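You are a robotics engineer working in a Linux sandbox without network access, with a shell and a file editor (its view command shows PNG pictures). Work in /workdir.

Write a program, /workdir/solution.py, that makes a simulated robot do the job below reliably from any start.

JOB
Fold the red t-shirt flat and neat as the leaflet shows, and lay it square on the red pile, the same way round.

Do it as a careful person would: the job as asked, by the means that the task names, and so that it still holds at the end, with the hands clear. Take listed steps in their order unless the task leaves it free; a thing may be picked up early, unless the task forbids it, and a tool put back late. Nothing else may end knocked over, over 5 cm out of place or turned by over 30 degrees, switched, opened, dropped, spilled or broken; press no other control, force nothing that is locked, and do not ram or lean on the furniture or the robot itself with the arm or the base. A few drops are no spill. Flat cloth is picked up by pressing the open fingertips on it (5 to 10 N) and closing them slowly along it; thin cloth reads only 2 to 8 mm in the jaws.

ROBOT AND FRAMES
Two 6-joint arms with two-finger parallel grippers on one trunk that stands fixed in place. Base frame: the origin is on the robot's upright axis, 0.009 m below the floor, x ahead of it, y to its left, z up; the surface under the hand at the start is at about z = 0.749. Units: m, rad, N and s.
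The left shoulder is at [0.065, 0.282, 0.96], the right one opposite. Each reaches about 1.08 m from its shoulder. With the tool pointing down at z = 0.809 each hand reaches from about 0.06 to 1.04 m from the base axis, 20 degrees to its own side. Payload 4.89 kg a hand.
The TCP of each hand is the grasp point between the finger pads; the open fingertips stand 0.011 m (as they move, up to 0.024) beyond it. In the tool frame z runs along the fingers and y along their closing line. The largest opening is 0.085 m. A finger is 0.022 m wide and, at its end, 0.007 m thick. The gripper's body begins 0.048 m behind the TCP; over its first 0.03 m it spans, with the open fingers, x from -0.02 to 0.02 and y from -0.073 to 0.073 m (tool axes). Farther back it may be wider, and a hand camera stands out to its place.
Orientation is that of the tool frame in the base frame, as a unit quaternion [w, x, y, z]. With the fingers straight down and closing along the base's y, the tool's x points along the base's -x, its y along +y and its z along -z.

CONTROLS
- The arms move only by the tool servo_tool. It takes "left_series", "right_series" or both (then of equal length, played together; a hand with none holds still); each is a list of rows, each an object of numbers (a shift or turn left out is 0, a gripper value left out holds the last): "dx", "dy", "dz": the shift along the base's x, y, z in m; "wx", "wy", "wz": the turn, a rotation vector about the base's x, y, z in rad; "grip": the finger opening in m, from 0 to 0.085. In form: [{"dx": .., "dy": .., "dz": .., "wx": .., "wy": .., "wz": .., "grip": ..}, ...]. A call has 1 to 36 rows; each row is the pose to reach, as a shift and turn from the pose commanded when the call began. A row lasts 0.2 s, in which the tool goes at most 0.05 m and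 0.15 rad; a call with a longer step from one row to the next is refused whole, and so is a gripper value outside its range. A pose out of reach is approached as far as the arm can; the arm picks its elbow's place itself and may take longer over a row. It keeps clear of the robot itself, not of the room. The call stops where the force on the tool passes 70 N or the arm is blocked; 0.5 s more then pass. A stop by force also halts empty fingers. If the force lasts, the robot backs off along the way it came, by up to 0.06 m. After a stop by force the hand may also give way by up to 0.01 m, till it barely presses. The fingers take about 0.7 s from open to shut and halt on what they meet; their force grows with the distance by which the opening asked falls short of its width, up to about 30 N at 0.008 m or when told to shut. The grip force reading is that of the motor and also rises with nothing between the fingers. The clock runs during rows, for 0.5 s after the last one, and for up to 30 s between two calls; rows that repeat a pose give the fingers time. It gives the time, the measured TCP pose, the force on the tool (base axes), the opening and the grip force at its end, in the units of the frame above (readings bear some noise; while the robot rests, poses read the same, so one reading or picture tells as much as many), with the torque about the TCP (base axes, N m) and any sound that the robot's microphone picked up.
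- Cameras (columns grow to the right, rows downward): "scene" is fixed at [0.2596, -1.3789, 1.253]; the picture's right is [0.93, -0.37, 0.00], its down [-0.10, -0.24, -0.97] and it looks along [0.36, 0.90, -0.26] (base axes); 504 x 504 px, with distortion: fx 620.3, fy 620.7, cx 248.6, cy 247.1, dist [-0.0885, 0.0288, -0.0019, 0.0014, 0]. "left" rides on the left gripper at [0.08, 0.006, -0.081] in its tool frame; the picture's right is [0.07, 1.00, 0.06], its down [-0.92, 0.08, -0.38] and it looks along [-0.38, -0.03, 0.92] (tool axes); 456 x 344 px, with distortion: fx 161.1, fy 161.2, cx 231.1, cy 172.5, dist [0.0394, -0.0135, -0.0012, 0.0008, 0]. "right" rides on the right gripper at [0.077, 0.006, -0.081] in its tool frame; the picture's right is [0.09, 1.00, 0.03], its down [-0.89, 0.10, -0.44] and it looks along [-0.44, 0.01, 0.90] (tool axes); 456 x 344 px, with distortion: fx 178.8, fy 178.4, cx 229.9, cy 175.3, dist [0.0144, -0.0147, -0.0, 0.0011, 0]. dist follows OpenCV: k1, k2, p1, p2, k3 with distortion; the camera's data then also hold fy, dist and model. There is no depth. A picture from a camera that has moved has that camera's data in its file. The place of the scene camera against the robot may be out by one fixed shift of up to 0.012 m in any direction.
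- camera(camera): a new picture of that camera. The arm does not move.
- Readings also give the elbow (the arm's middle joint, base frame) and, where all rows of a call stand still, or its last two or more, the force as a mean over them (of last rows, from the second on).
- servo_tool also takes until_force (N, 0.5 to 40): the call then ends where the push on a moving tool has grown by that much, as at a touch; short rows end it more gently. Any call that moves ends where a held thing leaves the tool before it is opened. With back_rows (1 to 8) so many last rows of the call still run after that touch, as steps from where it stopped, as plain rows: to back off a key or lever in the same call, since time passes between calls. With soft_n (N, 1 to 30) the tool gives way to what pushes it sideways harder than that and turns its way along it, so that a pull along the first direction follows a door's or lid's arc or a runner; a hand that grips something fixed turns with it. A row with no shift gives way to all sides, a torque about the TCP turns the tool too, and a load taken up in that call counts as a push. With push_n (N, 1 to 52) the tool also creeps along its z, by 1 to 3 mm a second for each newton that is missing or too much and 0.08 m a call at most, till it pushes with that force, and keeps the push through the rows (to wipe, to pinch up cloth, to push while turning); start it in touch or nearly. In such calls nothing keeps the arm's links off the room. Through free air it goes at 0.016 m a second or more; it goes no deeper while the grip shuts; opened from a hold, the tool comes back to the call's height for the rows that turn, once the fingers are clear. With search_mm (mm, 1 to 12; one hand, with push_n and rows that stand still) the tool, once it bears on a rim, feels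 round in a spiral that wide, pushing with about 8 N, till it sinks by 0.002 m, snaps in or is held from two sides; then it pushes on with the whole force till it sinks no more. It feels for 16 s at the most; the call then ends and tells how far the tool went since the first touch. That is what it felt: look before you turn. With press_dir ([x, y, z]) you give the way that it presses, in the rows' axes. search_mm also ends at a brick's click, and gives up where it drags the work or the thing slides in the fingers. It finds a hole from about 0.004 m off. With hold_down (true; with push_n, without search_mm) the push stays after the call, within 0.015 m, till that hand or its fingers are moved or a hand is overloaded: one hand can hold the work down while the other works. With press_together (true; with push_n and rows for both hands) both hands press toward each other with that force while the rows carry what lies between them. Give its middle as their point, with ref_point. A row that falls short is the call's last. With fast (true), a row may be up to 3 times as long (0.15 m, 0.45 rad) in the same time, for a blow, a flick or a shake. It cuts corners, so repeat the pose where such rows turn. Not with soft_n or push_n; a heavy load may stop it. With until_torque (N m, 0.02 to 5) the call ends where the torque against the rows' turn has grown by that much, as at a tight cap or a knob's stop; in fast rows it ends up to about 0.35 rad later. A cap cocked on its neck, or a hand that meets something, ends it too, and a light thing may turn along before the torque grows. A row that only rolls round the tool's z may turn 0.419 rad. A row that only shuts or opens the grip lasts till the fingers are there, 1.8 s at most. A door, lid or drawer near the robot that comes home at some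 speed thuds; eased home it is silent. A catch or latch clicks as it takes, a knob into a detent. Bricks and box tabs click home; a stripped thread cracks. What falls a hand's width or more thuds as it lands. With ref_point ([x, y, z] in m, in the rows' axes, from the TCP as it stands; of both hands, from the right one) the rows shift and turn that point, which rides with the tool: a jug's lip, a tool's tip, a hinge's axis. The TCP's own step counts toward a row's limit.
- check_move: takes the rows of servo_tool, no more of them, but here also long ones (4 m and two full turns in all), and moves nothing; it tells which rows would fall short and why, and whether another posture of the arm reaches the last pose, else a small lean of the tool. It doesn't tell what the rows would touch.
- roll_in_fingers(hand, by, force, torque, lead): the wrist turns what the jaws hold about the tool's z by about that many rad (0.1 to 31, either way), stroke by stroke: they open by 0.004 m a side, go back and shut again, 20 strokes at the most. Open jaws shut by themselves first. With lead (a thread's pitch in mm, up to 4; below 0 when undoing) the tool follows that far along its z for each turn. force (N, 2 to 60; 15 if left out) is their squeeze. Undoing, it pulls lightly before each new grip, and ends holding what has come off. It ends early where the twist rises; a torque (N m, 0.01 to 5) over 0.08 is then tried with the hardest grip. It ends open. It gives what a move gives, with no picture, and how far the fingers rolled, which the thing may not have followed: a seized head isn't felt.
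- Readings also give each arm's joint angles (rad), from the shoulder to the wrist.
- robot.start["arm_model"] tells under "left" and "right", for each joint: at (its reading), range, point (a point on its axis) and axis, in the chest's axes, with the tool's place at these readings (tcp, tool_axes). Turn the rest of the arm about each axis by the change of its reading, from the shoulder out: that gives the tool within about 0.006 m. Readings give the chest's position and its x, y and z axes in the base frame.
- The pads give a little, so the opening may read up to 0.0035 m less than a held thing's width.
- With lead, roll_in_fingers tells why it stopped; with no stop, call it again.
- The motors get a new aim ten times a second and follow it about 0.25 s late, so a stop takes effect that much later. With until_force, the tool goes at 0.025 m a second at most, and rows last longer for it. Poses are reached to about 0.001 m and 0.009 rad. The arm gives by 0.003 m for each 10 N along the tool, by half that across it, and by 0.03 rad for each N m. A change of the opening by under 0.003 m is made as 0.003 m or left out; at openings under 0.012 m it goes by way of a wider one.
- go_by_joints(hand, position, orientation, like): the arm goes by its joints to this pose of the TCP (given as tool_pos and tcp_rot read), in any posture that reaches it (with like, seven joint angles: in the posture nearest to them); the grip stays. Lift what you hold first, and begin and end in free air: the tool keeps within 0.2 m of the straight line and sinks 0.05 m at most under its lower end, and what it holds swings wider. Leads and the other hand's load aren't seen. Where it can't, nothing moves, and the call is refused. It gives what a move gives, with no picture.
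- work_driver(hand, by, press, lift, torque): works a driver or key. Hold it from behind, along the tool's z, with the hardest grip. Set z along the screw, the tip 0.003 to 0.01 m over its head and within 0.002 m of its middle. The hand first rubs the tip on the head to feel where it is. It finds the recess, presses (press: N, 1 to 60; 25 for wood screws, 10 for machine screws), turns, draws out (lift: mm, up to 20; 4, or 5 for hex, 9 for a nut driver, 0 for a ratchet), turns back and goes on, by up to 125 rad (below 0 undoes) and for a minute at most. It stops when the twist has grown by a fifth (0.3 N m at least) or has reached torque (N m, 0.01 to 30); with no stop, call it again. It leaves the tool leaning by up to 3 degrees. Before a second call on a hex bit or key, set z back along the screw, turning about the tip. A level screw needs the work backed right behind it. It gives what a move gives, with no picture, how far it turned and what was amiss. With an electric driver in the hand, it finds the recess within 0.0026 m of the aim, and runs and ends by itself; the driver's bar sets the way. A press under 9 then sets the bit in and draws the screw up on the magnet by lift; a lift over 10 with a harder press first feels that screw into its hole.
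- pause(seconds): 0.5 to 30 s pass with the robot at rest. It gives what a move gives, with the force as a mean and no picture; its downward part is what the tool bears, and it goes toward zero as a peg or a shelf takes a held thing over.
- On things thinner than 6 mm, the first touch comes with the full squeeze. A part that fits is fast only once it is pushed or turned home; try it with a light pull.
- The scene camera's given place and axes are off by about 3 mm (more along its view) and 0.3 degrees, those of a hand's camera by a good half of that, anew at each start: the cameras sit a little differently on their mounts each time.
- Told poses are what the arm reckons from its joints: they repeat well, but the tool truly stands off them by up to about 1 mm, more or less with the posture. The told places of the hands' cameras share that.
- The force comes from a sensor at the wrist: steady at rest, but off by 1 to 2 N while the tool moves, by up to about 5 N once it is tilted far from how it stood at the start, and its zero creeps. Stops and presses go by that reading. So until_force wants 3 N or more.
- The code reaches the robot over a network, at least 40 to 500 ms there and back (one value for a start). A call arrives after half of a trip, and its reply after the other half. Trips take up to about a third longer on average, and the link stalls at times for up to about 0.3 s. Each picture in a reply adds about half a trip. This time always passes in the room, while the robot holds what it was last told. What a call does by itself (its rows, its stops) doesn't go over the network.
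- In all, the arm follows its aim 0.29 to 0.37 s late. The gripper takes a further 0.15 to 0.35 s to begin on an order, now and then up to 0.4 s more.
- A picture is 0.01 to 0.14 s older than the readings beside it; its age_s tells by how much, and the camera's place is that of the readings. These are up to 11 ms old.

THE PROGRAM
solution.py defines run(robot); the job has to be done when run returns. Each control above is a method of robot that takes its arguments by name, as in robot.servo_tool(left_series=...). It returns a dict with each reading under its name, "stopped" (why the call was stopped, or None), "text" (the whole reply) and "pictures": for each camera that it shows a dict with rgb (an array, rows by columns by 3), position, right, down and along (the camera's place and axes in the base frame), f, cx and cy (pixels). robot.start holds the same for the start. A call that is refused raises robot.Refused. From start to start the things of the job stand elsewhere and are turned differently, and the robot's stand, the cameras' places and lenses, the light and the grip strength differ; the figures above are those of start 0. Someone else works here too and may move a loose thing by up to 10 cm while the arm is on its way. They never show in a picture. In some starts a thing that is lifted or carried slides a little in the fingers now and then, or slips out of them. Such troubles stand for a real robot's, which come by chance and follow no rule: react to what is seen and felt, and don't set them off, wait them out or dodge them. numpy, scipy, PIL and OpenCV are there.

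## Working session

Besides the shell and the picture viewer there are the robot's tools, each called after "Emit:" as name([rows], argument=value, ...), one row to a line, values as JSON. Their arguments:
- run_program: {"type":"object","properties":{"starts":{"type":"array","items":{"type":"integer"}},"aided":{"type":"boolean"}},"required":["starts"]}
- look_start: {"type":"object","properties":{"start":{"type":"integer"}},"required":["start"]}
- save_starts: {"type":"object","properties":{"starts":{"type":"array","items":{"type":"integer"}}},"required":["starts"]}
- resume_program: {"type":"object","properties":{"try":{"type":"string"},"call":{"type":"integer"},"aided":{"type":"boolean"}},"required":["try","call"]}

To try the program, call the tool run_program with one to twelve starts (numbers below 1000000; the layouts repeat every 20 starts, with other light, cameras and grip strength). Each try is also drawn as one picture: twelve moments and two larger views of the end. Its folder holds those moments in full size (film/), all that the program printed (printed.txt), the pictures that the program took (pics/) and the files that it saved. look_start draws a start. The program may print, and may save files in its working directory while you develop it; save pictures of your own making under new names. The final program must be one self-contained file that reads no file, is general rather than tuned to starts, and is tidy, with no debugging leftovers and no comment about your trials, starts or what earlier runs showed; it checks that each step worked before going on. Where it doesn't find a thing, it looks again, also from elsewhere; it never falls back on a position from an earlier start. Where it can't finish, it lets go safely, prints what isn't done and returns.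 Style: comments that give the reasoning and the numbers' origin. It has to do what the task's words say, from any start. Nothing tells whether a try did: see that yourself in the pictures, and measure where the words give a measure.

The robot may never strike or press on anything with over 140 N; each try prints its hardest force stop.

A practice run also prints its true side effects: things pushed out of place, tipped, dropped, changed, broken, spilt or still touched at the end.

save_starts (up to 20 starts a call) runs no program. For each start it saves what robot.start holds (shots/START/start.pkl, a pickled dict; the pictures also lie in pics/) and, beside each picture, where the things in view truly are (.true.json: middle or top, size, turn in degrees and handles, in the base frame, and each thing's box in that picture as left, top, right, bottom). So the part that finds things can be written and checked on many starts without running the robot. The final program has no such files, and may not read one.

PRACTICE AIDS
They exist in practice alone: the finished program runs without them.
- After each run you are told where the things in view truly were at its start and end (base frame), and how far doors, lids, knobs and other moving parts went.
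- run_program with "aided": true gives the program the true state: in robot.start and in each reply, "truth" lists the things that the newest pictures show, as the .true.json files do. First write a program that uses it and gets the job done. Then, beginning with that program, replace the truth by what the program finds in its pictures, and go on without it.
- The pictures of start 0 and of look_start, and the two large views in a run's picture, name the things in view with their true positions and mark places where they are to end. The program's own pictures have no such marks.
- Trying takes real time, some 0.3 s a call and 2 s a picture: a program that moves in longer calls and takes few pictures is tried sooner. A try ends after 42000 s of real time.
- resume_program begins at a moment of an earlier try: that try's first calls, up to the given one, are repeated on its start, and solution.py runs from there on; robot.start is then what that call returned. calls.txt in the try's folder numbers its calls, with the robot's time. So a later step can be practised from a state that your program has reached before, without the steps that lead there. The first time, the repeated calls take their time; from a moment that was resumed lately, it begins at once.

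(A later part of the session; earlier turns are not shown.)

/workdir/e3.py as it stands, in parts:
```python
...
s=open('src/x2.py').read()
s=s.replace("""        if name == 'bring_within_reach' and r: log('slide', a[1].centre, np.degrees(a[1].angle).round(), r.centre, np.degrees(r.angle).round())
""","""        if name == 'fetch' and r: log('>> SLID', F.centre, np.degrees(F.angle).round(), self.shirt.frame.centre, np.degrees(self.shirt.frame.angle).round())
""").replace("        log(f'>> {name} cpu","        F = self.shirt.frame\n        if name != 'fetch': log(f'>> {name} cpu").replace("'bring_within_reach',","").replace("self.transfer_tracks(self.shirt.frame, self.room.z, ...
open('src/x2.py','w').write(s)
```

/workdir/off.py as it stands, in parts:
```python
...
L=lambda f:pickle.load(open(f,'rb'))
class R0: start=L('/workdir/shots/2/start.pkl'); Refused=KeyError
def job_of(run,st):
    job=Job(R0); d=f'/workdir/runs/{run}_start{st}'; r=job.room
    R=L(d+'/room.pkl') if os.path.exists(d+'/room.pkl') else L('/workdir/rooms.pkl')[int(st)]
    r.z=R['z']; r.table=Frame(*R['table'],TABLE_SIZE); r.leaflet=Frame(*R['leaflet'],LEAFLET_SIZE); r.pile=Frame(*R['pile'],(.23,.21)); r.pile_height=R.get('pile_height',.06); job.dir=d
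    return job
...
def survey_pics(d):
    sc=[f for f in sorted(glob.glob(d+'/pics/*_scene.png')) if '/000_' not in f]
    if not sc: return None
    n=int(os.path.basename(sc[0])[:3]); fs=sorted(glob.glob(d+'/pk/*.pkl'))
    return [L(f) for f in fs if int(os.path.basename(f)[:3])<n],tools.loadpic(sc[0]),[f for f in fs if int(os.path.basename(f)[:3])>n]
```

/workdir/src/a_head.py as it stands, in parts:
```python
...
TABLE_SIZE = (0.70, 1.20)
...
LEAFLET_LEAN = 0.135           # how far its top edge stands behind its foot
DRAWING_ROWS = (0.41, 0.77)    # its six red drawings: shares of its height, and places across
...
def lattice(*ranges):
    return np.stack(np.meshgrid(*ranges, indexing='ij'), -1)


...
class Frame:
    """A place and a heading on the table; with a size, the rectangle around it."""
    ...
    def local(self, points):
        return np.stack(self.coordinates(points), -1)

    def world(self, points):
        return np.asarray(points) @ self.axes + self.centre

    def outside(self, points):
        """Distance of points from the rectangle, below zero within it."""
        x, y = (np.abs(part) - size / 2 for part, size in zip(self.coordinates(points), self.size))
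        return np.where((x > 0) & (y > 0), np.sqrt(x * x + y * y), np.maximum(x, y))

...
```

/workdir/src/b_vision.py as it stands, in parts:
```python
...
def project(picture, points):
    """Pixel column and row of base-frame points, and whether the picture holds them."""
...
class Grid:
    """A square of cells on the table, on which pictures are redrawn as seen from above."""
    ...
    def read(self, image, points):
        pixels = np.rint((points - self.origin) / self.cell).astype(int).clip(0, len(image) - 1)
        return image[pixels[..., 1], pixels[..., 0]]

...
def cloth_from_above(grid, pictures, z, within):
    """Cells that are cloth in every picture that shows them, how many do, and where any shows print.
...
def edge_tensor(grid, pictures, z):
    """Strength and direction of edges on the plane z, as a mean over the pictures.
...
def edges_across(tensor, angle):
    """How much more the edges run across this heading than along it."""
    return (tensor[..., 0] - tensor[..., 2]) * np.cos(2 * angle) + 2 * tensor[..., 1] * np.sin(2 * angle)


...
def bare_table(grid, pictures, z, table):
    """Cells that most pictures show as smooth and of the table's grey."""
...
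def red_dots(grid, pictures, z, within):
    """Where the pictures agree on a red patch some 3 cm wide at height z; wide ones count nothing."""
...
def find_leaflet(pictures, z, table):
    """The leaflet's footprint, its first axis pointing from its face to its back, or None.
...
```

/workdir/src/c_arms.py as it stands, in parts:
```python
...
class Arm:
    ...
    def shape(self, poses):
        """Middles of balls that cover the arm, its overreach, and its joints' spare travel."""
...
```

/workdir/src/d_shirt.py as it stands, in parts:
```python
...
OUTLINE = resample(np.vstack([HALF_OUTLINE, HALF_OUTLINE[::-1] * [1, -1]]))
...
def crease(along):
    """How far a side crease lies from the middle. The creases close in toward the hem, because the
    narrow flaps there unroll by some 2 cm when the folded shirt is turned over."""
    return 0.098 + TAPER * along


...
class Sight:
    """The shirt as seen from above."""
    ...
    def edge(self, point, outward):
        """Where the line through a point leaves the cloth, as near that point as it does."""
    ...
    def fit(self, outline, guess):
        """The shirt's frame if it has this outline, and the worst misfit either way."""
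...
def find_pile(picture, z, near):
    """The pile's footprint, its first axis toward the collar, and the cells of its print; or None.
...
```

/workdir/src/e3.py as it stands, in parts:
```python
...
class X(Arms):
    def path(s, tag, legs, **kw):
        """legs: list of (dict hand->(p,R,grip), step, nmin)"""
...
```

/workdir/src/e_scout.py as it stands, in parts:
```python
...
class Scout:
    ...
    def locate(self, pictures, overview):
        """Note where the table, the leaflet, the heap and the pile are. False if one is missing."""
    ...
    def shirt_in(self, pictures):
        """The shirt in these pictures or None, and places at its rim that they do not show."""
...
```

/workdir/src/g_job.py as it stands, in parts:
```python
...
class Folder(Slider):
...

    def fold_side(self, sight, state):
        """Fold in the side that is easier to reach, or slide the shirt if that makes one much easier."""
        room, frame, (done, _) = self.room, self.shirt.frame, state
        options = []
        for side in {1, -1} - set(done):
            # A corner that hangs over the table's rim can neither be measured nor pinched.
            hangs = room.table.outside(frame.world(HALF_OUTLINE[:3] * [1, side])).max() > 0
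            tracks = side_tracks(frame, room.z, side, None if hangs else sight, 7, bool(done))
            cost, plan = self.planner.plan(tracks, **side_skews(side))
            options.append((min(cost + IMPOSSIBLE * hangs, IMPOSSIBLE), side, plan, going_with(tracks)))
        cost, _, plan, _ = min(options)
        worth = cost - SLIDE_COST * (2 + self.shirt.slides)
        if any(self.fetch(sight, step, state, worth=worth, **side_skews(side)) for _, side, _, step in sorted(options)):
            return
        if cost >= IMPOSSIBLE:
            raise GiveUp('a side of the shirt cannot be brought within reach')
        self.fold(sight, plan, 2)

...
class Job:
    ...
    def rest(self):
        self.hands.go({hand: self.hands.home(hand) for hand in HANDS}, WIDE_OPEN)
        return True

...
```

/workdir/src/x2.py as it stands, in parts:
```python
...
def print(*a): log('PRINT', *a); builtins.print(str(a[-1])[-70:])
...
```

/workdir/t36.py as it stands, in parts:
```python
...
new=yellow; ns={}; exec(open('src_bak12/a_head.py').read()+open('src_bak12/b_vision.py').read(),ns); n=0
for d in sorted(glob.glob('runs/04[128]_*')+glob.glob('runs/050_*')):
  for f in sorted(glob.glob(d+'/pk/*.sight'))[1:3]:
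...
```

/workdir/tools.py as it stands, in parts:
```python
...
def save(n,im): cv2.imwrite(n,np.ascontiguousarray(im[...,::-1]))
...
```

View /workdir/v/a.png

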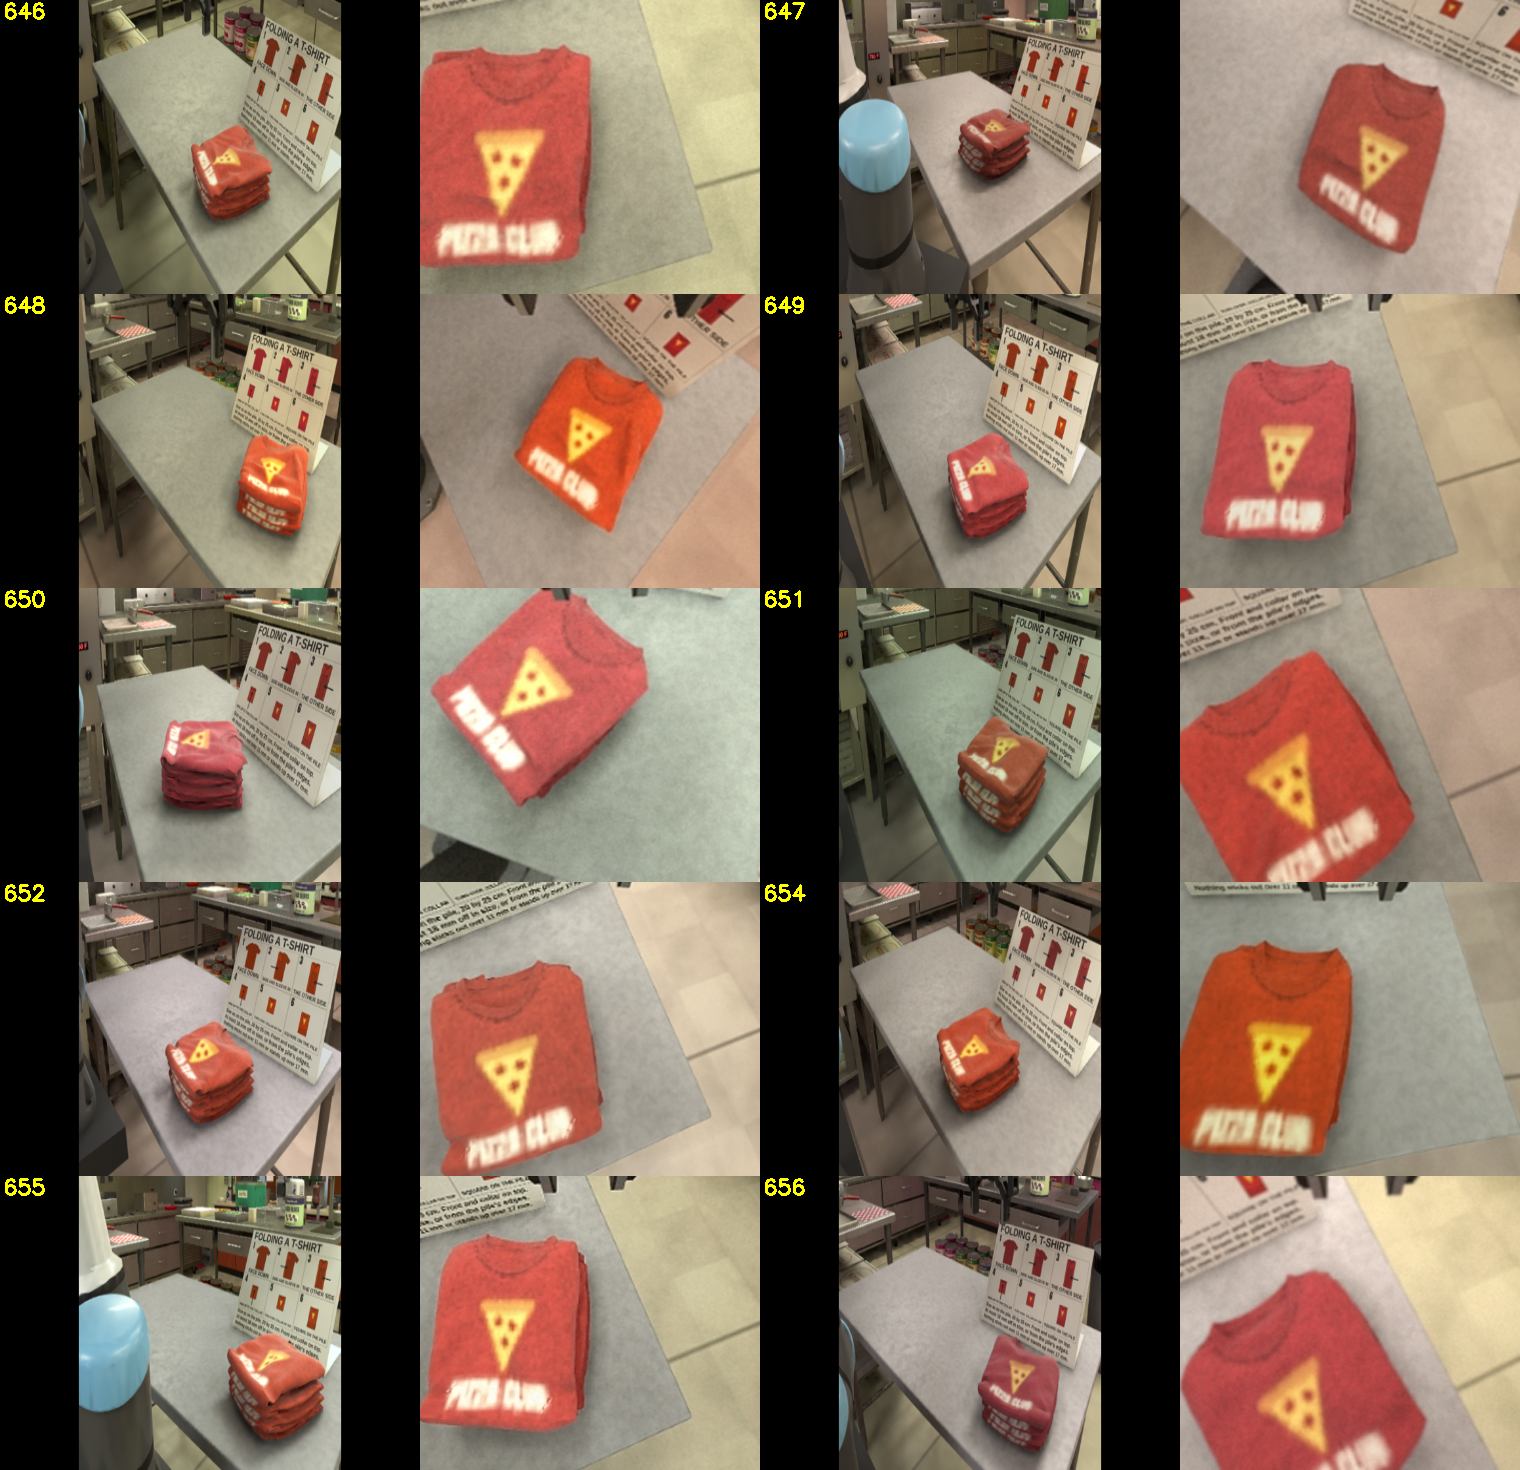

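```bash
cd /workdir && python3 - <<'E'
exec(open('/workdir/off.py').read())
import json
D=L('surveys.pkl'); d=[k for k in D if k.endswith('start628')][0]; P,ov,_=survey_pics(d); P=[*P,ov]; table=Frame(*D[d][1:3],TABLE_SIZE)
T=[t for f in glob.glob(f'shots/628/pics/*.true.json') for t in json.load(open(f))['things'] if 'leaflet' in t['name']]; tr=Frame(T[0]['centre'][:2],np.radians(T[0]['yaw']+90)); z=.74
grid=Grid(table.centre,.75,.005); within=table.outside(grid.xy)<0; print(tr.local(find_leaflet(P,z,table).centre))
for f in DRAWING_ROWS: print(grid.read(red_dots(grid,P,z+f*.265,within),tr.world([(f*LEAFLET_LEAN-.0965+.004,a*.133) for a in range(-2,3)])))
cov=within&~bare_table(grid,P,z,table); area=lattice(np.linspace(-.45,.3,5)*.193,np.linspace(-.48,.48,8)*.42).reshape(-1,2)
print([grid.read(cov,tr.world(area+(0,a*.133))).mean() for a in (-1,0,1)])
E
for r in 041 042 048 049 050 051; do echo $r $(cat runs/${r}_*/log.txt runs/051_start6XX 2>/dev/null | grep -o 'print is [0-9]* mm\|print lies [-0-9 ]*mm' | grep -o '[0-9]*' | tr '\n' ' '); done; grep -h 'On the pile' runs/041*/log.txt runs/042*/log.txt| cut -c1-110 | head -5; ls runs/051_start654/pk | tr '\n' ' '; cat sights.py | cut -c1-220; cat ends2.py | cut -c1-220
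```

```text
[0.003 0.004]
[-0.009  0.507  0.516  0.546  0.019]
[ 0.147  0.451  0.497  0.483 -0.011]
[np.float64(0.675), np.float64(0.775), np.float64(0.475)]
041 6 16 9 7 3 10 3 18 4 24 19 9
042 20 11 13 12 16 7 21 5 12 10 13
048 11 8 24 4 9 4 12 13 2
049 13 31 27 13 13
050 25 13 11 26 27 19 22 14 13 21 10 6 10
051
PRINT On the pile: the print is 6 mm off, the cloth juts out by 9 mm.
PRINT On the pile: the print is 16 mm off, the cloth juts out by 13 mm.
PRINT On the pile: the print is 9 mm off, the cloth juts out by 7 mm.
PRINT On the pile: the print is 7 mm off, the cloth juts out by -1 mm.
PRINT On the pile: the print is 3 mm off, the cloth juts out by 3 mm.
002_left.pkl 003_right.pkl 006_left.pkl 007_right.pkl 009_left.pkl 010_right.pkl 023_right.pkl 026_left.pkl 028_left.pkl 031_right.pkl 034_right.pkl 035_left.pkl 047_left.pkl 050_left.pkl 052_right.pkl 055_left.pkl 056_right.pkl 066_left.pkl 068_left.pkl 071_right.pkl 073_left.pkl 074_right.pkl 083_left.pkl 085_left.pkl 088_right.pkl 090_left.pkl 091_right.pkl 100_left.pkl 102_left.pkl 104_right.pkl 107_left.pkl 108_right.pkl 116_left.pkl 118_left.pkl 120_right.pkl 122_right.pkl 123_left.pkl 132_left.pkl 134_left.pkl 136_right.pkl 138_right.pkl 141_right.pkl 142_left.pkl 152_right.pkl 154_right.pkl 156_right.pkl """sights.py cols half res 'glob of .sight' : top views (x up, y left)"""
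import sys,glob,pickle,os,tools,numpy as np,cv2
n,half,res=int(sys.argv[1]),float(sys.argv[2]),float(sys.argv[3]); ims=[]
for g in sys.argv[4:]:
  for f in sorted(glob.glob(g)):
    z,rim,pr,t=pickle.load(open(f,'rb'))[:4]; k=int(os.path.basename(f)[:3]); c=(rim.max(0)+rim.min(0))/2
    ps=[pickle.load(open(q,'rb')) for q in sorted(glob.glob(os.path.dirname(f)+'/*.pkl')) if k-3<=int(os.path.basename(q)[:3])<=k]
    A=dict(x0=c[0]-half,x1=c[0]+half,y0=c[1]-half,y1=c[1]+half,res=res)
    def hid(p): return 1-tools.ortho(p,z+.005,rgb=1-p['hidden'],**A)
    ps.sort(key=lambda p:hid(p).mean()); im=tools.ortho(ps[0],z+.005,**A)
    if len(ps)>1: h=hid(ps[0])>0; im[h]=tools.ortho(ps[1],z+.005,**A)[h]
    px=lambda q:np.stack([(A['y1']-np.array(q)[...,1])/res,(A['x1']-np.array(q)[...,0])/res],-1).round().astype(int)
    for q in px(rim[::4]): cv2.circle(im,tuple(q),0,(0,255,0))
    if t:
        for j,q in enumerate(t['own_corners']+[t['neck']]): cv2.circle(im,tuple(px(q)),2,(0,0,255),-1); cv2.putText(im,'0123n'[j],tuple(px(q)+3),0,.4,(255,255,255))
    cv2.putText(im,f.split('start')[-1].replace('pk/','')[:-6]+(f" top {1000*(t['top_z']-z):.0f}" if t else ''),(3,14),0,.5,(255,255,0),1); ims.append(im)
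tools.save('v/a.png',tools.grid(ims,n))
"""ends2.py RUN [starts]: edge views + heights in the true pile frame (from truth_end.txt)"""
import sys; A=sys.argv[1:]; sys.argv=sys.argv[:1]; __name__='x'
exec(open('/workdir/mvs.py').read())
mm=lambda v:str(np.rint(np.array(v)*1000).astype(int).tolist()).replace(' ','')
ims=[]
for l in open('/workdir/truth_end.txt'):
    w=l.split()
    if w[0]!=A[0] or A[1:] and w[1] not in A[1:]: continue
    v=np.array(w[2:],float); F=Frame(v[:2],np.radians(v[3]+90)); P=v[4:].reshape(-1,3); Q=np.c_[F.local(P),P[:,2]-v[2]-.0105]
    pics,c,z,T=L(f'/workdir/runs/{w[0]}_start{w[1]}/end.mvs'); H,col,ok=heights(pics,F,z)
    inner=ok.copy(); inner[:50]=inner[275:]=False; inner[:,:62]=inner[:,258:]=False
    print(w[1],'est',mm(F.local(c)),'mid',mm(Q[0]),'hem',mm(Q[1:3]),'neck',mm(Q[3]),'H5/50/90/99',mm(np.percentile(H[inner],[5,50,90,99])))
    g=np.arange(.16,-.16,-.001); q=F.world(lattice(g,g)); halves=[]
    for side in (1,-1):
        p=max(pics,key=lambda p:side*F.local(np.array(p['position']))[1]); u,vv,_=project(p,np.dstack([q,np.full(q.shape[:2],z+.015)]))
        im=cv2.remap(p['rgb'],u.astype('f4'),vv.astype('f4'),cv2.INTER_CUBIC); halves.append(im[:,:160] if side>0 else im[:,160:])
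    out=[np.hstack(halves).copy(),np.ascontiguousarray(cv2.applyColorMap(np.clip(H/.05*255,0,255).astype('u1'),cv2.COLORMAP_JET)[...,::-1]*ok[...,None]).astype('u1')]
    for im in out: cv2.rectangle(im,(160-107,160-122),(160+107,160+122),(255,255,255))
    cv2.putText(out[0],w[1],(3,14),0,.5,(255,255,0)); ims.append(np.vstack(out))
tools.save('v/a.png',tools.grid(ims,min(len(ims),5 if len(ims)==10 else 6)))
```

```bash
cd /workdir && python3 - <<'E'
exec(open('/workdir/off.py').read())
import json
D=L('surveys.pkl'); d=[k for k in D if k.endswith('start628')][0]; P,ov,_=survey_pics(d); job=Job(R0); job.scout.locate(P,ov); P=[*P,ov]; table=job.room.table
T=[t for f in glob.glob(f'shots/628/pics/*.true.json') for t in json.load(open(f))['things'] if 'leaflet' in t['name']]; tr=Frame(T[0]['centre'][:2],np.radians(T[0]['yaw']+90)); z=.74
grid=Grid(table.centre,.75,.005); within=table.outside(grid.xy)<0; print(tr.local(job.room.leaflet.centre))
for f in DRAWING_ROWS: print(grid.read(red_dots(grid,P,z+f*.265,within),tr.world([(f*LEAFLET_LEAN-.0965+.004,a*.133) for a in range(-2,3)])))
cov=within&~bare_table(grid,P,z,table); area=lattice(np.linspace(-.45,.3,5)*.193,np.linspace(-.48,.48,8)*.42).reshape(-1,2)
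print([grid.read(cov,tr.world(area+(0,a*.133))).mean() for a in (-1,0,1)])
# the folds of 646, 654, 655 in the frame of the flat shirt
ims=[]
for st in ('654','646','655'):
    d=f'runs/051_start{st}'; P,ov,rest=survey_pics(d); job=Job(R0); r=job.room; r.z=D[d][0]; job.scout.locate(P,ov); r.pile=find_pile(L(rest[0]),r.z+.055,r.pile.centre)[0]
    N=[int(os.path.basename(f)[:3]) for f in rest]; print(st,N); F=None
    for k in (11,16,21,26):
        pics=[L(f) for f in rest[k:k+3]]; s=job.scout.shirt_in(pics)[0]
        if F is None:
            F=min((s.fit(OUTLINE,Frame(s.centre,a)) for a in np.arange(0,6.28,.5)),key=lambda f:f[1])[0]
        g=np.arange(.3,-.3,-.0016); q=F.world(lattice(g,g)); u,v,_=project(pics[0],np.dstack([q,np.full(q.shape[:2],r.z+.005)])); im=cv2.remap(pics[0]['rgb'],u.astype('f4'),v.astype('f4'),cv2.INTER_CUBIC)
        px=lambda p:np.int32((.3-np.array(p)[...,::-1])/.0016)
        for p in px(OUTLINE[::4]): cv2.circle(im,tuple(p),0,(0,0,255))
        for p in px(F.local(s.rim[::3])): cv2.circle(im,tuple(p),0,(0,255,0))
        for sd in (1,0,-1): cv2.polylines(im,[px([(a,sd*crease(a)) for a in(-.28,.28)])],False,(255,255,255))
        ims.append(im)
tools.save('v/a.png',tools.grid(ims,4))
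E
```

```text
[-0.004 -0.132]
[-0.01   0.505  0.514  0.545  0.016]
[ 0.148  0.451  0.498  0.485 -0.009]
[np.float64(0.675), np.float64(0.825), np.float64(0.5)]
654 [23, 26, 28, 31, 34, 35, 47, 50, 52, 55, 56, 66, 68, 71, 73, 74, 83, 85, 88, 90, 91, 100, 102, 104, 107, 108, 116, 118, 120, 122, 123, 132, 134, 136, 138, 141, 142, 152, 154, 156]
646 [23, 26, 28, 31, 34, 35, 47, 50, 52, 55, 56, 67, 69, 71, 74, 75, 83, 85, 88, 90, 91, 100, 103, 105, 108, 109, 116, 118, 120, 122, 123, 133, 135, 137, 140, 142, 143, 153, 155, 157]
655 [23, 26, 28, 31, 33, 36, 37, 49, 52, 54, 57, 58, 68, 70, 73, 75, 76, 85, 87, 89, 92, 93, 101, 103, 106, 109, 110, 117, 119, 121, 124, 125, 134, 137, 139, 141, 144, 145, 155, 157, 159]
```

View /workdir/v/a.png

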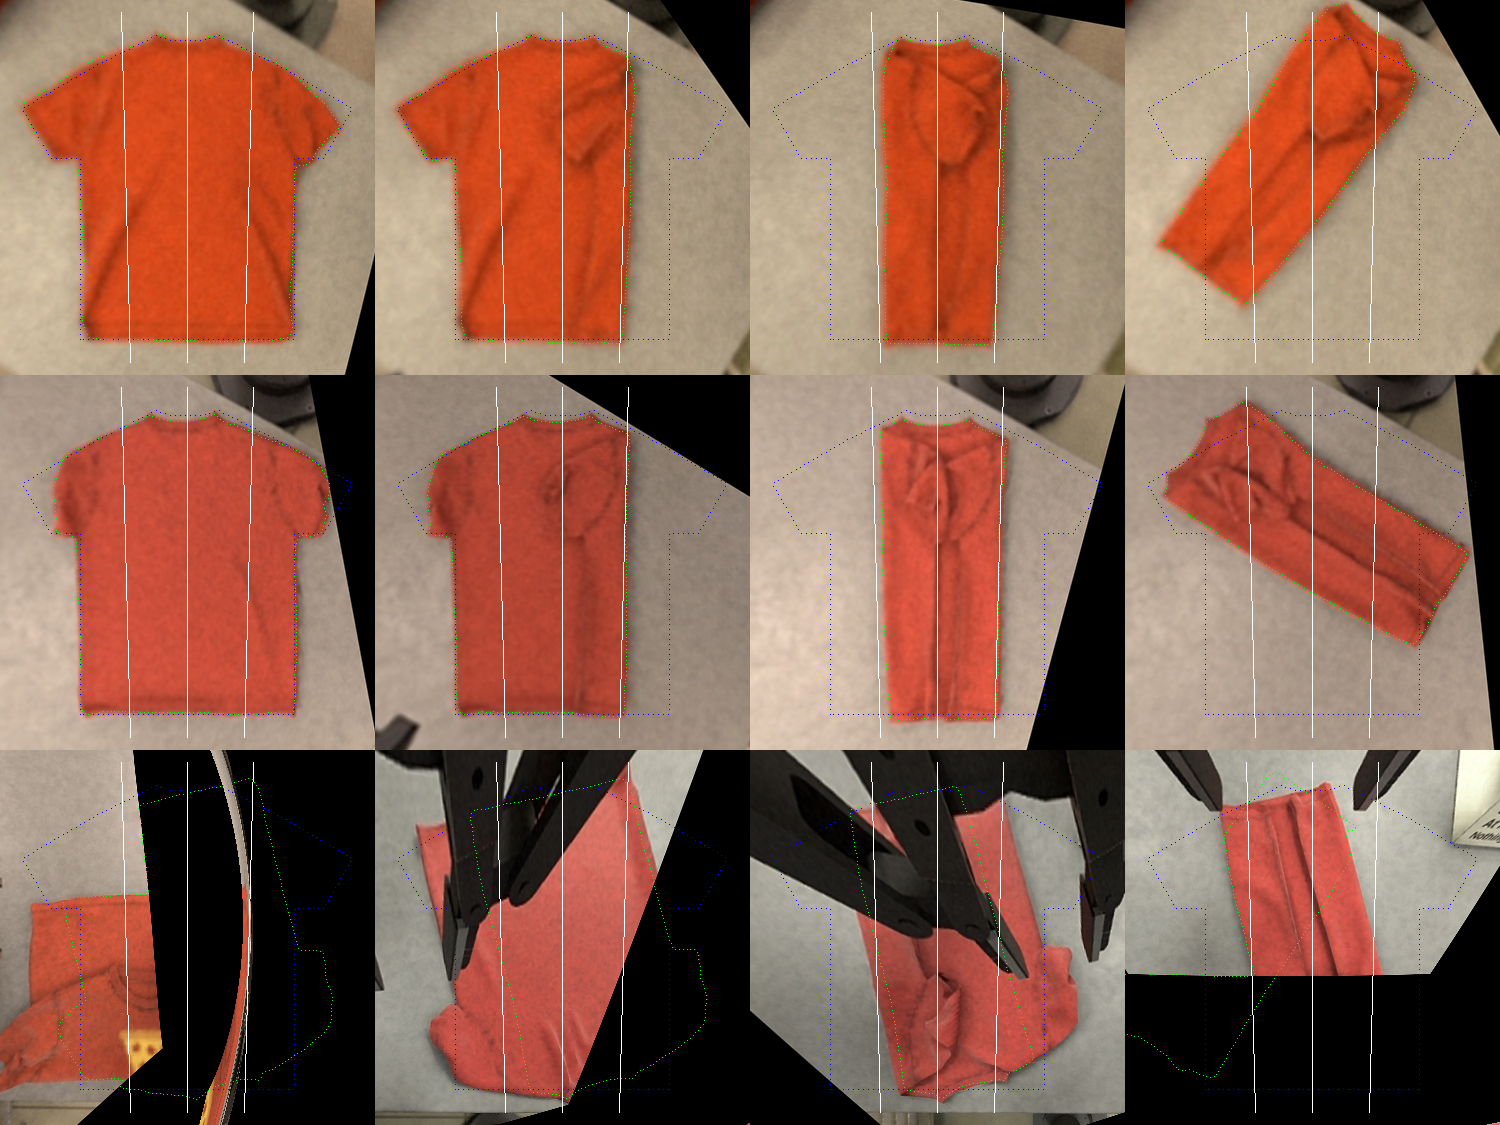

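```bash
cd /workdir && cat > t44.py <<'E'
exec(open('/workdir/off.py').read())
def sight_from(rim,table):
    g=Grid(rim.mean(0),.6,.002); m=np.zeros(g.xy.shape[:2],'u1'); cv2.fillPoly(m,[np.rint((rim-g.origin)/g.cell).astype('i4')],1); return Sight(g,m>0,np.zeros((2,*m.shape),bool),table)
rows=[]; al=(.17,.1,0,-.1,-.21)
for d in sorted(glob.glob('runs/04[0-9]_*')+glob.glob('runs/050_*')):
    if not os.path.exists(d+'/room.pkl'): continue
    table=Frame(*L(d+'/room.pkl')['table'],TABLE_SIZE); ev=[l.split() for l in open(d+'/log.txt') if l.startswith(('sight','>>','PRINT'))]
    for i in range(len(ev)-4):
        if [e[0] if e[0]!='>>' else e[1] for e in ev[i:i+5]]==['sight','fold_side','sight','fold_side','sight']:
            S=[sight_from(L(f'{d}/pk/{int(e[1]):03d}.sight')[1],table) for e in ev[i:i+5:2]]
            F,m=min((S[0].fit(OUTLINE,Frame(S[0].centre,a)) for a in np.arange(0,6.28,.7)),key=lambda f:f[1])
            if m>.04: continue
            s1=-np.sign(F.local(S[1].centre)[1])
            try: e=lambda s,sd:[1000*(sd*F.local(s.edge(F.world((a,sd*crease(a))),sd*F.axes[1]))[1]-crease(a)) for a in al]; r=e(S[1],s1)+e(S[2],s1)+e(S[2],-s1)
            except Setback: continue
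            l=F.local(S[0].rim)[:,1]; r+=[1000*(s1*l).max(),1000*(-s1*l).max(),s1]
            rows.append(r); print(d[5:],np.rint(r).astype(int))
A=np.array(rows); print(np.median(A,0).round(),A.std(0).round(),sep='\n')
E
python3 t44.py
```

```text
040_start11 [  0  -2   1  -2   0 -14 -11  -2   0   0  11   8   5   5   7 258 259  -1]
040_start207 [  2  18  -1  -2  -4  -4  19   0  -1 -10 -21 -26 -14 -10   0 204 190   1]
040_start227 [ -1   1   2   1   0   2   4   3  -2  -5 -15 -14 -11 -11  -8 213 247   1]
040_start28 [ -2  -4   2   7   6   0  -6  -2   3  -1  -5  -4   0  -3  -3 262 217  -1]
040_start38 [  2   4   5   8   7  -1   1   2   5   8   0  -3  -3  -7 -10 199 210   1]
040_start7 [ -4 -10  -6  -4  -6  -1  -7  -7  -7 -11   0   2   5   4  10 253 264  -1]
041_start39 [ -2  -1  -1   0   0  -2  -3  -4  -4  -8  13  10   8   0   3 253 249  -1]
041_start600 [ -1  -3   0   3   1   0  -3  -2  -1  -5   4   2   4   3   4 261 221  -1]
041_start601 [ -3  -6  -7  -4  -4  -5  -6  -8  -7  -7  -2   0   1   2   1 221 221  -1]
041_start602 [  6   5   3   1  -3   6   5   2  -2  -7  -5  -6  -2   2   6 240 260   1]
041_start603 [  5  -1   3   4   4   1  -1  -1  -1  -4   0   7   6   5   1 256 229  -1]
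041_start604 [  5   6   5   4   1   7   8   7   1  -3 -13 -11 -11  -6  -3 256 258   1]
041_start605 [  3   1   1   3   7   1  -1  -3  -2  -2  -8  -7  -4  -2  -3 234 257   1]
041_start606 [  0   1   0   2   1   5   3   0  -2  -3  -8  -9  -5  -4  -4 245 257   1]
041_start608 [ -2   1   1   1   1   2   0  -3  -2  -5   1  -3   1   4   4 214 223   1]
041_start609 [ 14  10  10   6   6   9   5   3  -1  -5 -12 -11  -8  -7  -7 248 256   1]
042_start610 [ -2  -1   0   1   3 -20 -12  -4   1   5   4  -2 -19 -19 -18 224 229   1]
042_start611 [ 13  16  20  16   4  15  19  20  16   3 -24 -21 -17 -13  -9 230 260   1]
042_start613 [ -5  -6  -3  -3  -4  -6 -10  -9  -8 -10   3   4   9   8   8 221 204  -1]
042_start614 [  6   5   8  10   4   2   3   6   5  -1 -11 -15 -15 -14 -20 210 217   1]
042_start616 [  7   2   4   6   3   1   2   6   4  -4 -10 -10 -15 -23 -15 253 250   1]
042_start617 [  3   3   4   5   6   3   0   2   2   2  -3  -8  -8 -10 -10 211 234   1]
042_start618 [  0  -1   1   3   4  -1  -3  -1  -1  -5   5   5   2   2   2 254 257  -1]
042_start619 [ -1  -3  -1   1  -2  -1  -3  -4  -4  -9   9   3   0   2   3 257 203  -1]
048_start620 [ -7  -6  -6  -2   1  -5  -5  -6  -4  -2   7   3   2  -2  -5 256 245  -1]
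048_start622 [  1   4   4   3   2  -4   0  -1  -5  -8  -1  -4   0   4   5 226 263   1]
048_start623 [ -4  -7  -6  -3  -4  -3  -4  -5  -4  -7   6  10  10   8   1 255 240  -1]
048_start624 [  1   1   0   1  -2   5   3  -1  -3  -8   1  -5  -7  -1  -4 214 242   1]
048_start625 [  5   4   4   4   0   5   8   4   2  -4  -6  -7  -3   0   1 248 257   1]
048_start626 [  9   5   4  -1  -5  15  12   7   1  -5 -13 -10  -6  -7  -3 225 257   1]
048_start628 [ -1  -2   0  -4  -4  -1  -2   0  -5  -8  12  14  13  17   9 259 235  -1]
048_start632 [  2  -2  -1  -5  -5   3  -3  -3  -8 -10  10   6   3   7   8 253 222  -1]
049_start18 [-22   0   4   5   5 -24  -1   4   3   3   6  -2 -13 -21 -24 209 212   1]
049_start207 [  4   1  -4  -2  -3  -1   4   5   6  -3   4   3  -9 -17 -23 238 254   1]
049_start227 [ -4   2   1   4   3  -5   2   0   5   2  -2  -6  -7  -7  -7 210 202  -1]
049_start307 [ 10   7   2   2   4  11  10   3   4   2  -3 -15 -20 -17 -15 216 263   1]
049_start640 [  1   4   7   7   0   1   3   5   6  -1  -6  -7 -10  -3   1 227 260  -1]
049_start642 [ -3  -1   0   1  -3  -5  -1   0  -1  -7   0   3   7  10  11 259 241   1]
050_start227 [  7   5   6   5   1   5   5   4   3  -1  -3  -6  -5  -3  -4 263 220   1]
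050_start307 [  8   7   7   6   5  11   9  10   9   6 -13 -10 -10 -21 -28 236 183   1]
050_start627 [ 10   9   6   7   6  14  14   9   1   1 -24 -20 -21 -20 -17 203 232   1]
050_start638 [  2   4   2   0   1   8  10   3  -3  -5 -11 -15 -23 -16 -11 216 256   1]
050_start643 [  6   5   7   8   6   1   0   2   2  -2   1   1  -2  -7 -10 260 216  -1]
050_start644 [  8   4   3   6   5  11   8   6   5  -1   2 -11 -11  -7  -5 217 227   1]
050_start645 [  5   4   4  -1  -2   4   3   3  -4  -7  -3  -5  -2  -1  -3 269 245   1]
[  2.   1.   2.   2.   1.   1.   1.   0.  -1.  -4.  -2.  -5.  -4.  -3.  -3. 238. 241.   1.]
[ 6.  5.  5.  4.  4.  8.  7.  5.  5.  5.  9.  9.  9.  9.  9. 20. 22.  1.]
```

```bash
cd /workdir && sed -i 's/1000\*(-s1\*l).max(),s1\]/1000*(-s1*l).max(),s1,100*s1*F.axes[1]@unit(F.centre),100*np.linalg.norm(F.centre),np.degrees(wrap(F.angle-angle_of(F.centre)))]/; s/; print(d\[5:\],np.rint(r).astype(int))/; names.append(d[5:])/; s/^rows=\[\];/rows=[]; names=[];/' t44.py && cat >> t44.py <<'E'
for k in np.argsort(A[:,18]): print(names[k].ljust(13),np.rint(A[k,[18,19,20,17]]).astype(int),'first',np.rint(A[k,[0,2,4]]).astype(int),'then',np.rint(A[k,[5,7,9]]).astype(int),'second',np.rint(A[k,[10,12,14]]).astype(int),'second-plan',np.rint(A[k,[10,12,14]]+A[k,[0,2,4]]).astype(int))
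for m in (A[:,18]<0,A[:,18]>0): print(m.sum(),np.median(A[m],0).round())
E
python3 t44.py
```

```text
[  2.   1.   2.   2.   1.   1.   1.   0.  -1.  -4.  -2.  -5.  -4.  -3.  -3. 238. 241.   1. -13.  62. 131.]
[  6.   5.   5.   4.   4.   8.   7.   5.   5.   5.   9.   9.   9.   9.   9.  20.  22.   1.  39.   8. 156.]
049_start227  [ -96   81 -106   -1] first [-4  1  3] then [-5  0  2] second [-2 -7 -7] second-plan [-6 -6 -4]
040_start207  [-92  79 113   1] first [ 2 -1 -4] then [ -4   0 -10] second [-21 -14   0] second-plan [-19 -15  -4]
050_start644  [-90  58 115   1] first [8 3 5] then [11  6 -1] second [  2 -11  -5] second-plan [10 -8  0]
042_start610  [-83  58 124   1] first [-2  0  3] then [-20  -4   5] second [  4 -19 -18] second-plan [  2 -19 -15]
049_start18   [-77  72 130   1] first [-22   4   5] then [-24   4   3] second [  6 -13 -24] second-plan [-16  -9 -19]
049_start207  [-76  81 131   1] first [ 4 -4 -3] then [-1  5 -3] second [  4  -9 -23] second-plan [  8 -13 -26]
048_start624  [-75  54 131   1] first [ 1  0 -2] then [ 5 -1 -8] second [ 1 -7 -4] second-plan [ 2 -7 -6]
042_start617  [-75  53 131   1] first [3 4 6] then [3 2 2] second [ -3  -8 -10] second-plan [ 0 -4 -4]
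050_start638  [-72  73 134   1] first [2 2 1] then [ 8  3 -5] second [-11 -23 -11] second-plan [ -9 -21 -10]
050_start307  [-61  75 143   1] first [8 7 5] then [11 10  6] second [-13 -10 -28] second-plan [ -5  -3 -23]
042_start614  [-60  58 143   1] first [6 8 4] then [ 2  6 -1] second [-11 -15 -20] second-plan [ -5  -7 -16]
040_start227  [-50  73 150   1] first [-1  2  0] then [ 2  3 -5] second [-15 -11  -8] second-plan [-16  -9  -8]
050_start643  [ -50   52 -150   -1] first [6 7 6] then [ 1  2 -2] second [  1  -2 -10] second-plan [ 7  5 -4]
042_start616  [-47  58 152   1] first [7 4 3] then [ 1  6 -4] second [-10 -15 -15] second-plan [ -3 -11 -12]
050_start227  [-46  73 153   1] first [7 6 1] then [ 5  4 -1] second [-3 -5 -4] second-plan [ 4  1 -3]
049_start307  [-45  73 153   1] first [10  2  4] then [11  3  2] second [ -3 -20 -15] second-plan [  7 -18 -11]
050_start627  [-43  72 155   1] first [10  6  6] then [14  9  1] second [-24 -21 -17] second-plan [-14 -15 -11]
042_start619  [ -32   65 -161   -1] first [-1 -1 -2] then [-1 -4 -9] second [9 0 3] second-plan [ 8 -1  1]
041_start39   [ -30   64 -162   -1] first [-2 -1  0] then [-2 -4 -8] second [13  8  3] second-plan [11  7  3]
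040_start28   [ -25   74 -166   -1] first [-2  2  6] then [ 0 -2 -1] second [-5  0 -3] second-plan [-7  2  3]
048_start632  [ -16   58 -171   -1] first [ 2 -1 -5] then [  3  -3 -10] second [10  3  8] second-plan [12  2  3]
050_start645  [-14  62 172   1] first [ 5  4 -2] then [ 4  3 -7] second [-3 -2 -3] second-plan [ 2  2 -5]
041_start600  [ -13   62 -172   -1] first [-1  0  1] then [ 0 -2 -5] second [4 4 4] second-plan [3 4 5]
040_start11   [ -13   76 -173   -1] first [0 1 0] then [-14  -2   0] second [11  5  7] second-plan [11  6  7]
042_start613  [ -10   71 -174   -1] first [-5 -3 -4] then [ -6  -9 -10] second [3 9 8] second-plan [-2  6  4]
041_start601  [  -9   71 -175   -1] first [-3 -7 -4] then [-5 -8 -7] second [-2  1  1] second-plan [-5 -6 -3]
041_start605  [ -9  63 175   1] first [3 1 7] then [ 1 -3 -2] second [-8 -4 -3] second-plan [-5 -3  4]
041_start606  [ -9  66 175   1] first [0 0 1] then [ 5  0 -3] second [-8 -5 -4] second-plan [-8 -5 -3]
042_start611  [ -9  63 175   1] first [13 20  4] then [15 20  3] second [-24 -17  -9] second-plan [-11   3  -5]
048_start626  [ -8  65 175   1] first [ 9  4 -5] then [15  7 -5] second [-13  -6  -3] second-plan [-4 -2 -8]
041_start609  [ -8  61 175   1] first [14 10  6] then [ 9  3 -5] second [-12  -8  -7] second-plan [ 2  2 -1]
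048_start620  [  -6   62 -176   -1] first [-7 -6  1] then [-5 -6 -2] second [ 7  2 -5] second-plan [ 0 -4 -4]
048_start625  [ -6  62 176   1] first [5 4 0] then [ 5  4 -4] second [-6 -3  1] second-plan [-1  1  1]
049_start640  [  -1   61 -179   -1] first [1 7 0] then [ 1  5 -1] second [ -6 -10   1] second-plan [-5 -3  1]
040_start38   [   1   79 -180    1] first [2 5 7] then [-1  2  8] second [  0  -3 -10] second-plan [ 2  2 -3]
048_start628  [  5  60 177  -1] first [-1  0 -4] then [-1  0 -8] second [12 13  9] second-plan [11 13  5]
048_start623  [  6  61 176  -1] first [-4 -6 -4] then [-3 -5 -7] second [ 6 10  1] second-plan [ 2  4 -3]
041_start603  [  8  61 175  -1] first [5 3 4] then [ 1 -1 -4] second [0 6 1] second-plan [5 9 5]
042_start618  [  9  58 175  -1] first [0 1 4] then [-1 -1 -5] second [5 2 2] second-plan [5 3 6]
040_start7    [ 13  73 173  -1] first [-4 -6 -6] then [ -1  -7 -11] second [ 0  5 10] second-plan [-4 -1  4]
041_start604  [  22   52 -167    1] first [5 5 1] then [ 7  7 -3] second [-13 -11  -3] second-plan [-8 -6 -2]
041_start608  [  38   60 -157    1] first [-2  1  1] then [ 2 -3 -5] second [1 1 4] second-plan [-1  2  5]
049_start642  [  50   55 -150    1] first [-3  0 -3] then [-5  0 -7] second [ 0  7 11] second-plan [-3  7  8]
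041_start602  [  52   55 -148    1] first [ 6  3 -3] then [ 6  2 -7] second [-5 -2  6] second-plan [1 1 3]
048_start622  [  53   55 -148    1] first [1 4 2] then [-4 -1 -8] second [-1  0  5] second-plan [0 4 7]
34 [  2.   2.   2.   3.   1.   2.   3.   3.   1.  -2.  -3.  -6.  -7.  -7.  -4. 232. 238.   1. -37.  64. 131.]
11 [   0.   -1.    1.    1.    1.   -1.   -1.   -1.   -2.   -7.    0.    2.    2.    4.    4.  254.  241.    1.   13.   60. -148.]
```

```bash
cd /workdir && head -2 truth_end.txt; cut -d' ' -f1 truth_end.txt | uniq -c | tr '\n' ' '; cat >> truth_end.txt <<'E'
051 646 0.602 -0.466 0.792 -103 0.594 -0.47 0.816 0.73 -0.445 0.807 0.707 -0.54 0.809 0.706 -0.507 0.81
051 647 0.584 -0.5 0.802 -121 0.579 -0.5 0.828 0.692 -0.516 0.815 0.649 -0.591 0.82 0.678 -0.582 0.814
051 649 0.554 -0.467 0.801 -108 0.549 -0.467 0.825 0.681 -0.467 0.816 0.638 -0.528 0.82 0.657 -0.513 0.818
051 650 0.51 -0.225 0.79 -121 0.507 -0.223 0.814 0.617 -0.258 0.809 0.578 -0.329 0.811 0.604 -0.295 0.808
051 651 0.567 -0.519 0.798 -79 0.566 -0.519 0.823 0.67 -0.432 0.813 0.666 -0.542 0.824 0.683 -0.499 0.808
051 652 0.46 -0.551 0.785 -99 0.45 -0.55 0.809 0.583 -0.528 0.8 0.559 -0.623 0.8 0.565 -0.566 0.805
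051 654 0.568 -0.361 0.79 -100 0.557 -0.36 0.815 0.69 -0.329 0.806 0.669 -0.416 0.804 0.671 -0.403 0.811
051 655 0.52 -0.464 0.789 -111 0.519 -0.461 0.814 0.647 -0.456 0.806 0.594 -0.551 0.816 0.632 -0.5 0.801
051 656 0.6 -0.505 0.784 -74 0.59 -0.505 0.811 0.686 -0.413 0.798 0.7 -0.519 0.805 0.706 -0.47 0.798
E
python3 - <<'E'
exec(open('/workdir/off.py').read())
R=[]
for l in open('/workdir/truth_end.txt'):
    w=l.split(); v=np.array(w[2:],float); F=Frame(v[:2],np.radians(v[3]+90)); Q=F.local(v[4:].reshape(-1,3))*1000
    if w[0]>='040': R.append([*Q[0],*Q[3],Q[3,1]-Q[0,1]]); print(w[0],w[1],np.rint(R[-1]).astype(int),end=' | ')
print(); print(np.mean(R,0),np.std(R,0))
E
```

```text
041 600 0.678 -0.447 0.801 -115  0.676 -0.445 0.824  0.815 -0.463 0.809  0.766 -0.549 0.818  0.783 -0.495 0.82
041 601 0.615 -0.433 0.784 -82  0.607 -0.44 0.808  0.725 -0.395 0.801  0.74 -0.477 0.805  0.723 -0.418 0.808
     11 041      10 042       9 048      10 050 041 600 [ -3   1 115   1   0] | 041 601 [ -9  -6 109   0   6] | 041 602 [ -7  -2 110  -6  -4] | 041 603 [ -8  -2 114  -5  -2] | 041 604 [-18   5 105   5   1] | 041 605 [ -3   7 122  11   4] | 041 606 [ -9   1 104  -8  -9] | 041 607 [  3   2 123 -13 -15] | 041 608 [ -1  -3 113  -9  -6] | 041 609 [ -8  -6 115  -8  -2] | 041 39 [ -8   6 113  15   9] | 042 610 [ -9  12 107  28  16] | 042 611 [-13   2 110  14  12] | 042 613 [ -3  -8 114 -17  -9] | 042 614 [-12  -2 107   3   5] | 042 615 [-16  -4 102 -12  -8] | 042 616 [-12   5 111   0  -4] | 042 617 [-12  -3 111 -14 -11] | 042 618 [-13  -2 115  -8  -6] | 042 619 [ -8  -5 117  -7  -2] | 042 415 [ -1   0 115  17  16] | 048 620 [ -2   0 123   5   5] | 048 622 [ -8  -4 111 -10  -5] | 048 623 [ -7   2 124  -1  -3] | 048 624 [-14   4 103  -2  -6] | 048 625 [ -6   0 117  -2  -2] | 048 626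 [ -3  -4 116   4   8] | 048 628 [ -6  -3 117   3   6] | 048 629 [-13   1 105 -12 -13] | 048 632 [-11   1 111  -1  -2] | 050 227 [ -5  -2 122  -5  -3] | 050 627 [ -6  -1 123  19  19] | 050 638 [ -9  -2 122   8  10] | 050 415 [ -5   0 121   5   5] | 050 615 [ -5  -1 109 -17 -16] | 050 507 [ -3   4 129   6   2] | 050 643 [-11  -5 102   2   7] | 050 644 [-13   5 110  10   5] | 050 645 [-13  -3 112  -9  -6] | 050 219 [-11   2 106   2   0] | 051 646 [ -7  -6 111 -17 -11] | 051 647 [ -4  -3 123 -22 -19] | 051 649 [ -5  -2 112 -12 -10] | 051 650 [ -4   0 117 -12 -12] | 051 651 [ -1   0 118  -3  -3] | 051 652 [-10  -1 106   2   2] | 051 654 [-11  -1 109 -23 -23] | 051 655 [ -2   2 117   7   4] | 051 656 [-10   3 112   4   2] | 
[ -7.615  -0.231 113.47   -1.614  -1.383] [ 4.446  3.847  6.4   10.727  8.923]
```

```bash
cd /workdir && cat > t45.py <<'E'
exec(open('/workdir/off.py').read())
import json
D=L('surveys.pkl'); d=[k for k in D if k.endswith('start628')][0]; P,ov,_=survey_pics(d); job=Job(R0); job.scout.locate(P,ov); P=[*P,ov]; table=job.room.table
T=[t for f in glob.glob(f'shots/628/pics/*.true.json') for t in json.load(open(f))['things'] if 'leaflet' in t['name']]; tr=Frame(T[0]['centre'][:2],np.radians(T[0]['yaw']+90)); z=.74
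grid=Grid(table.centre,.75,.005); within=table.outside(grid.xy)<0; print(tr.local(job.room.leaflet.centre))
shirts = ndimage.binary_opening(cloth_from_above(grid, P, z, within)[0], iterations=8)
cov=within&~bare_table(grid,P,z,table)&~ndimage.binary_dilation(shirts, iterations=5); area=lattice(np.linspace(-.45,.3,5)*.193,np.linspace(-.48,.48,8)*.42).reshape(-1,2)
print([grid.read(cov,tr.world(area+(0,a*.133))).mean() for a in (-1,0,1)],[grid.read(ndimage.uniform_filter(cov*1.,n),tr.centre) for n in (25,45)])
for F in (Frame(tr.world((.004,.003)),tr.angle),job.room.leaflet):
    print([round(float(grid.read(edges_across(e,F.angle) if f in(0,1) else e[...,0]+e[...,2],F.world([(f*.135-.0965,a) for a in (np.linspace(-.48,.48,15)*.42 if f in(0,1) else (-.21,.21))])).sum()),1) for f in np.linspace(0,1,7) for e in [edge_tensor(grid,P,z+f*.265)]])
E
python3 t45.py
```

```text
[-0.004 -0.132]
[np.float64(0.675), np.float64(0.825), np.float64(0.5)] [np.float64(0.4047999999999996), np.float64(0.6019753086419756)]
[7.5, 1.4, 1.7, 1.6, 1.5, 1.1, 4.1]
[7.4, 1.6, 0.9, 0.8, 0.8, 1.1, 2.2]
```

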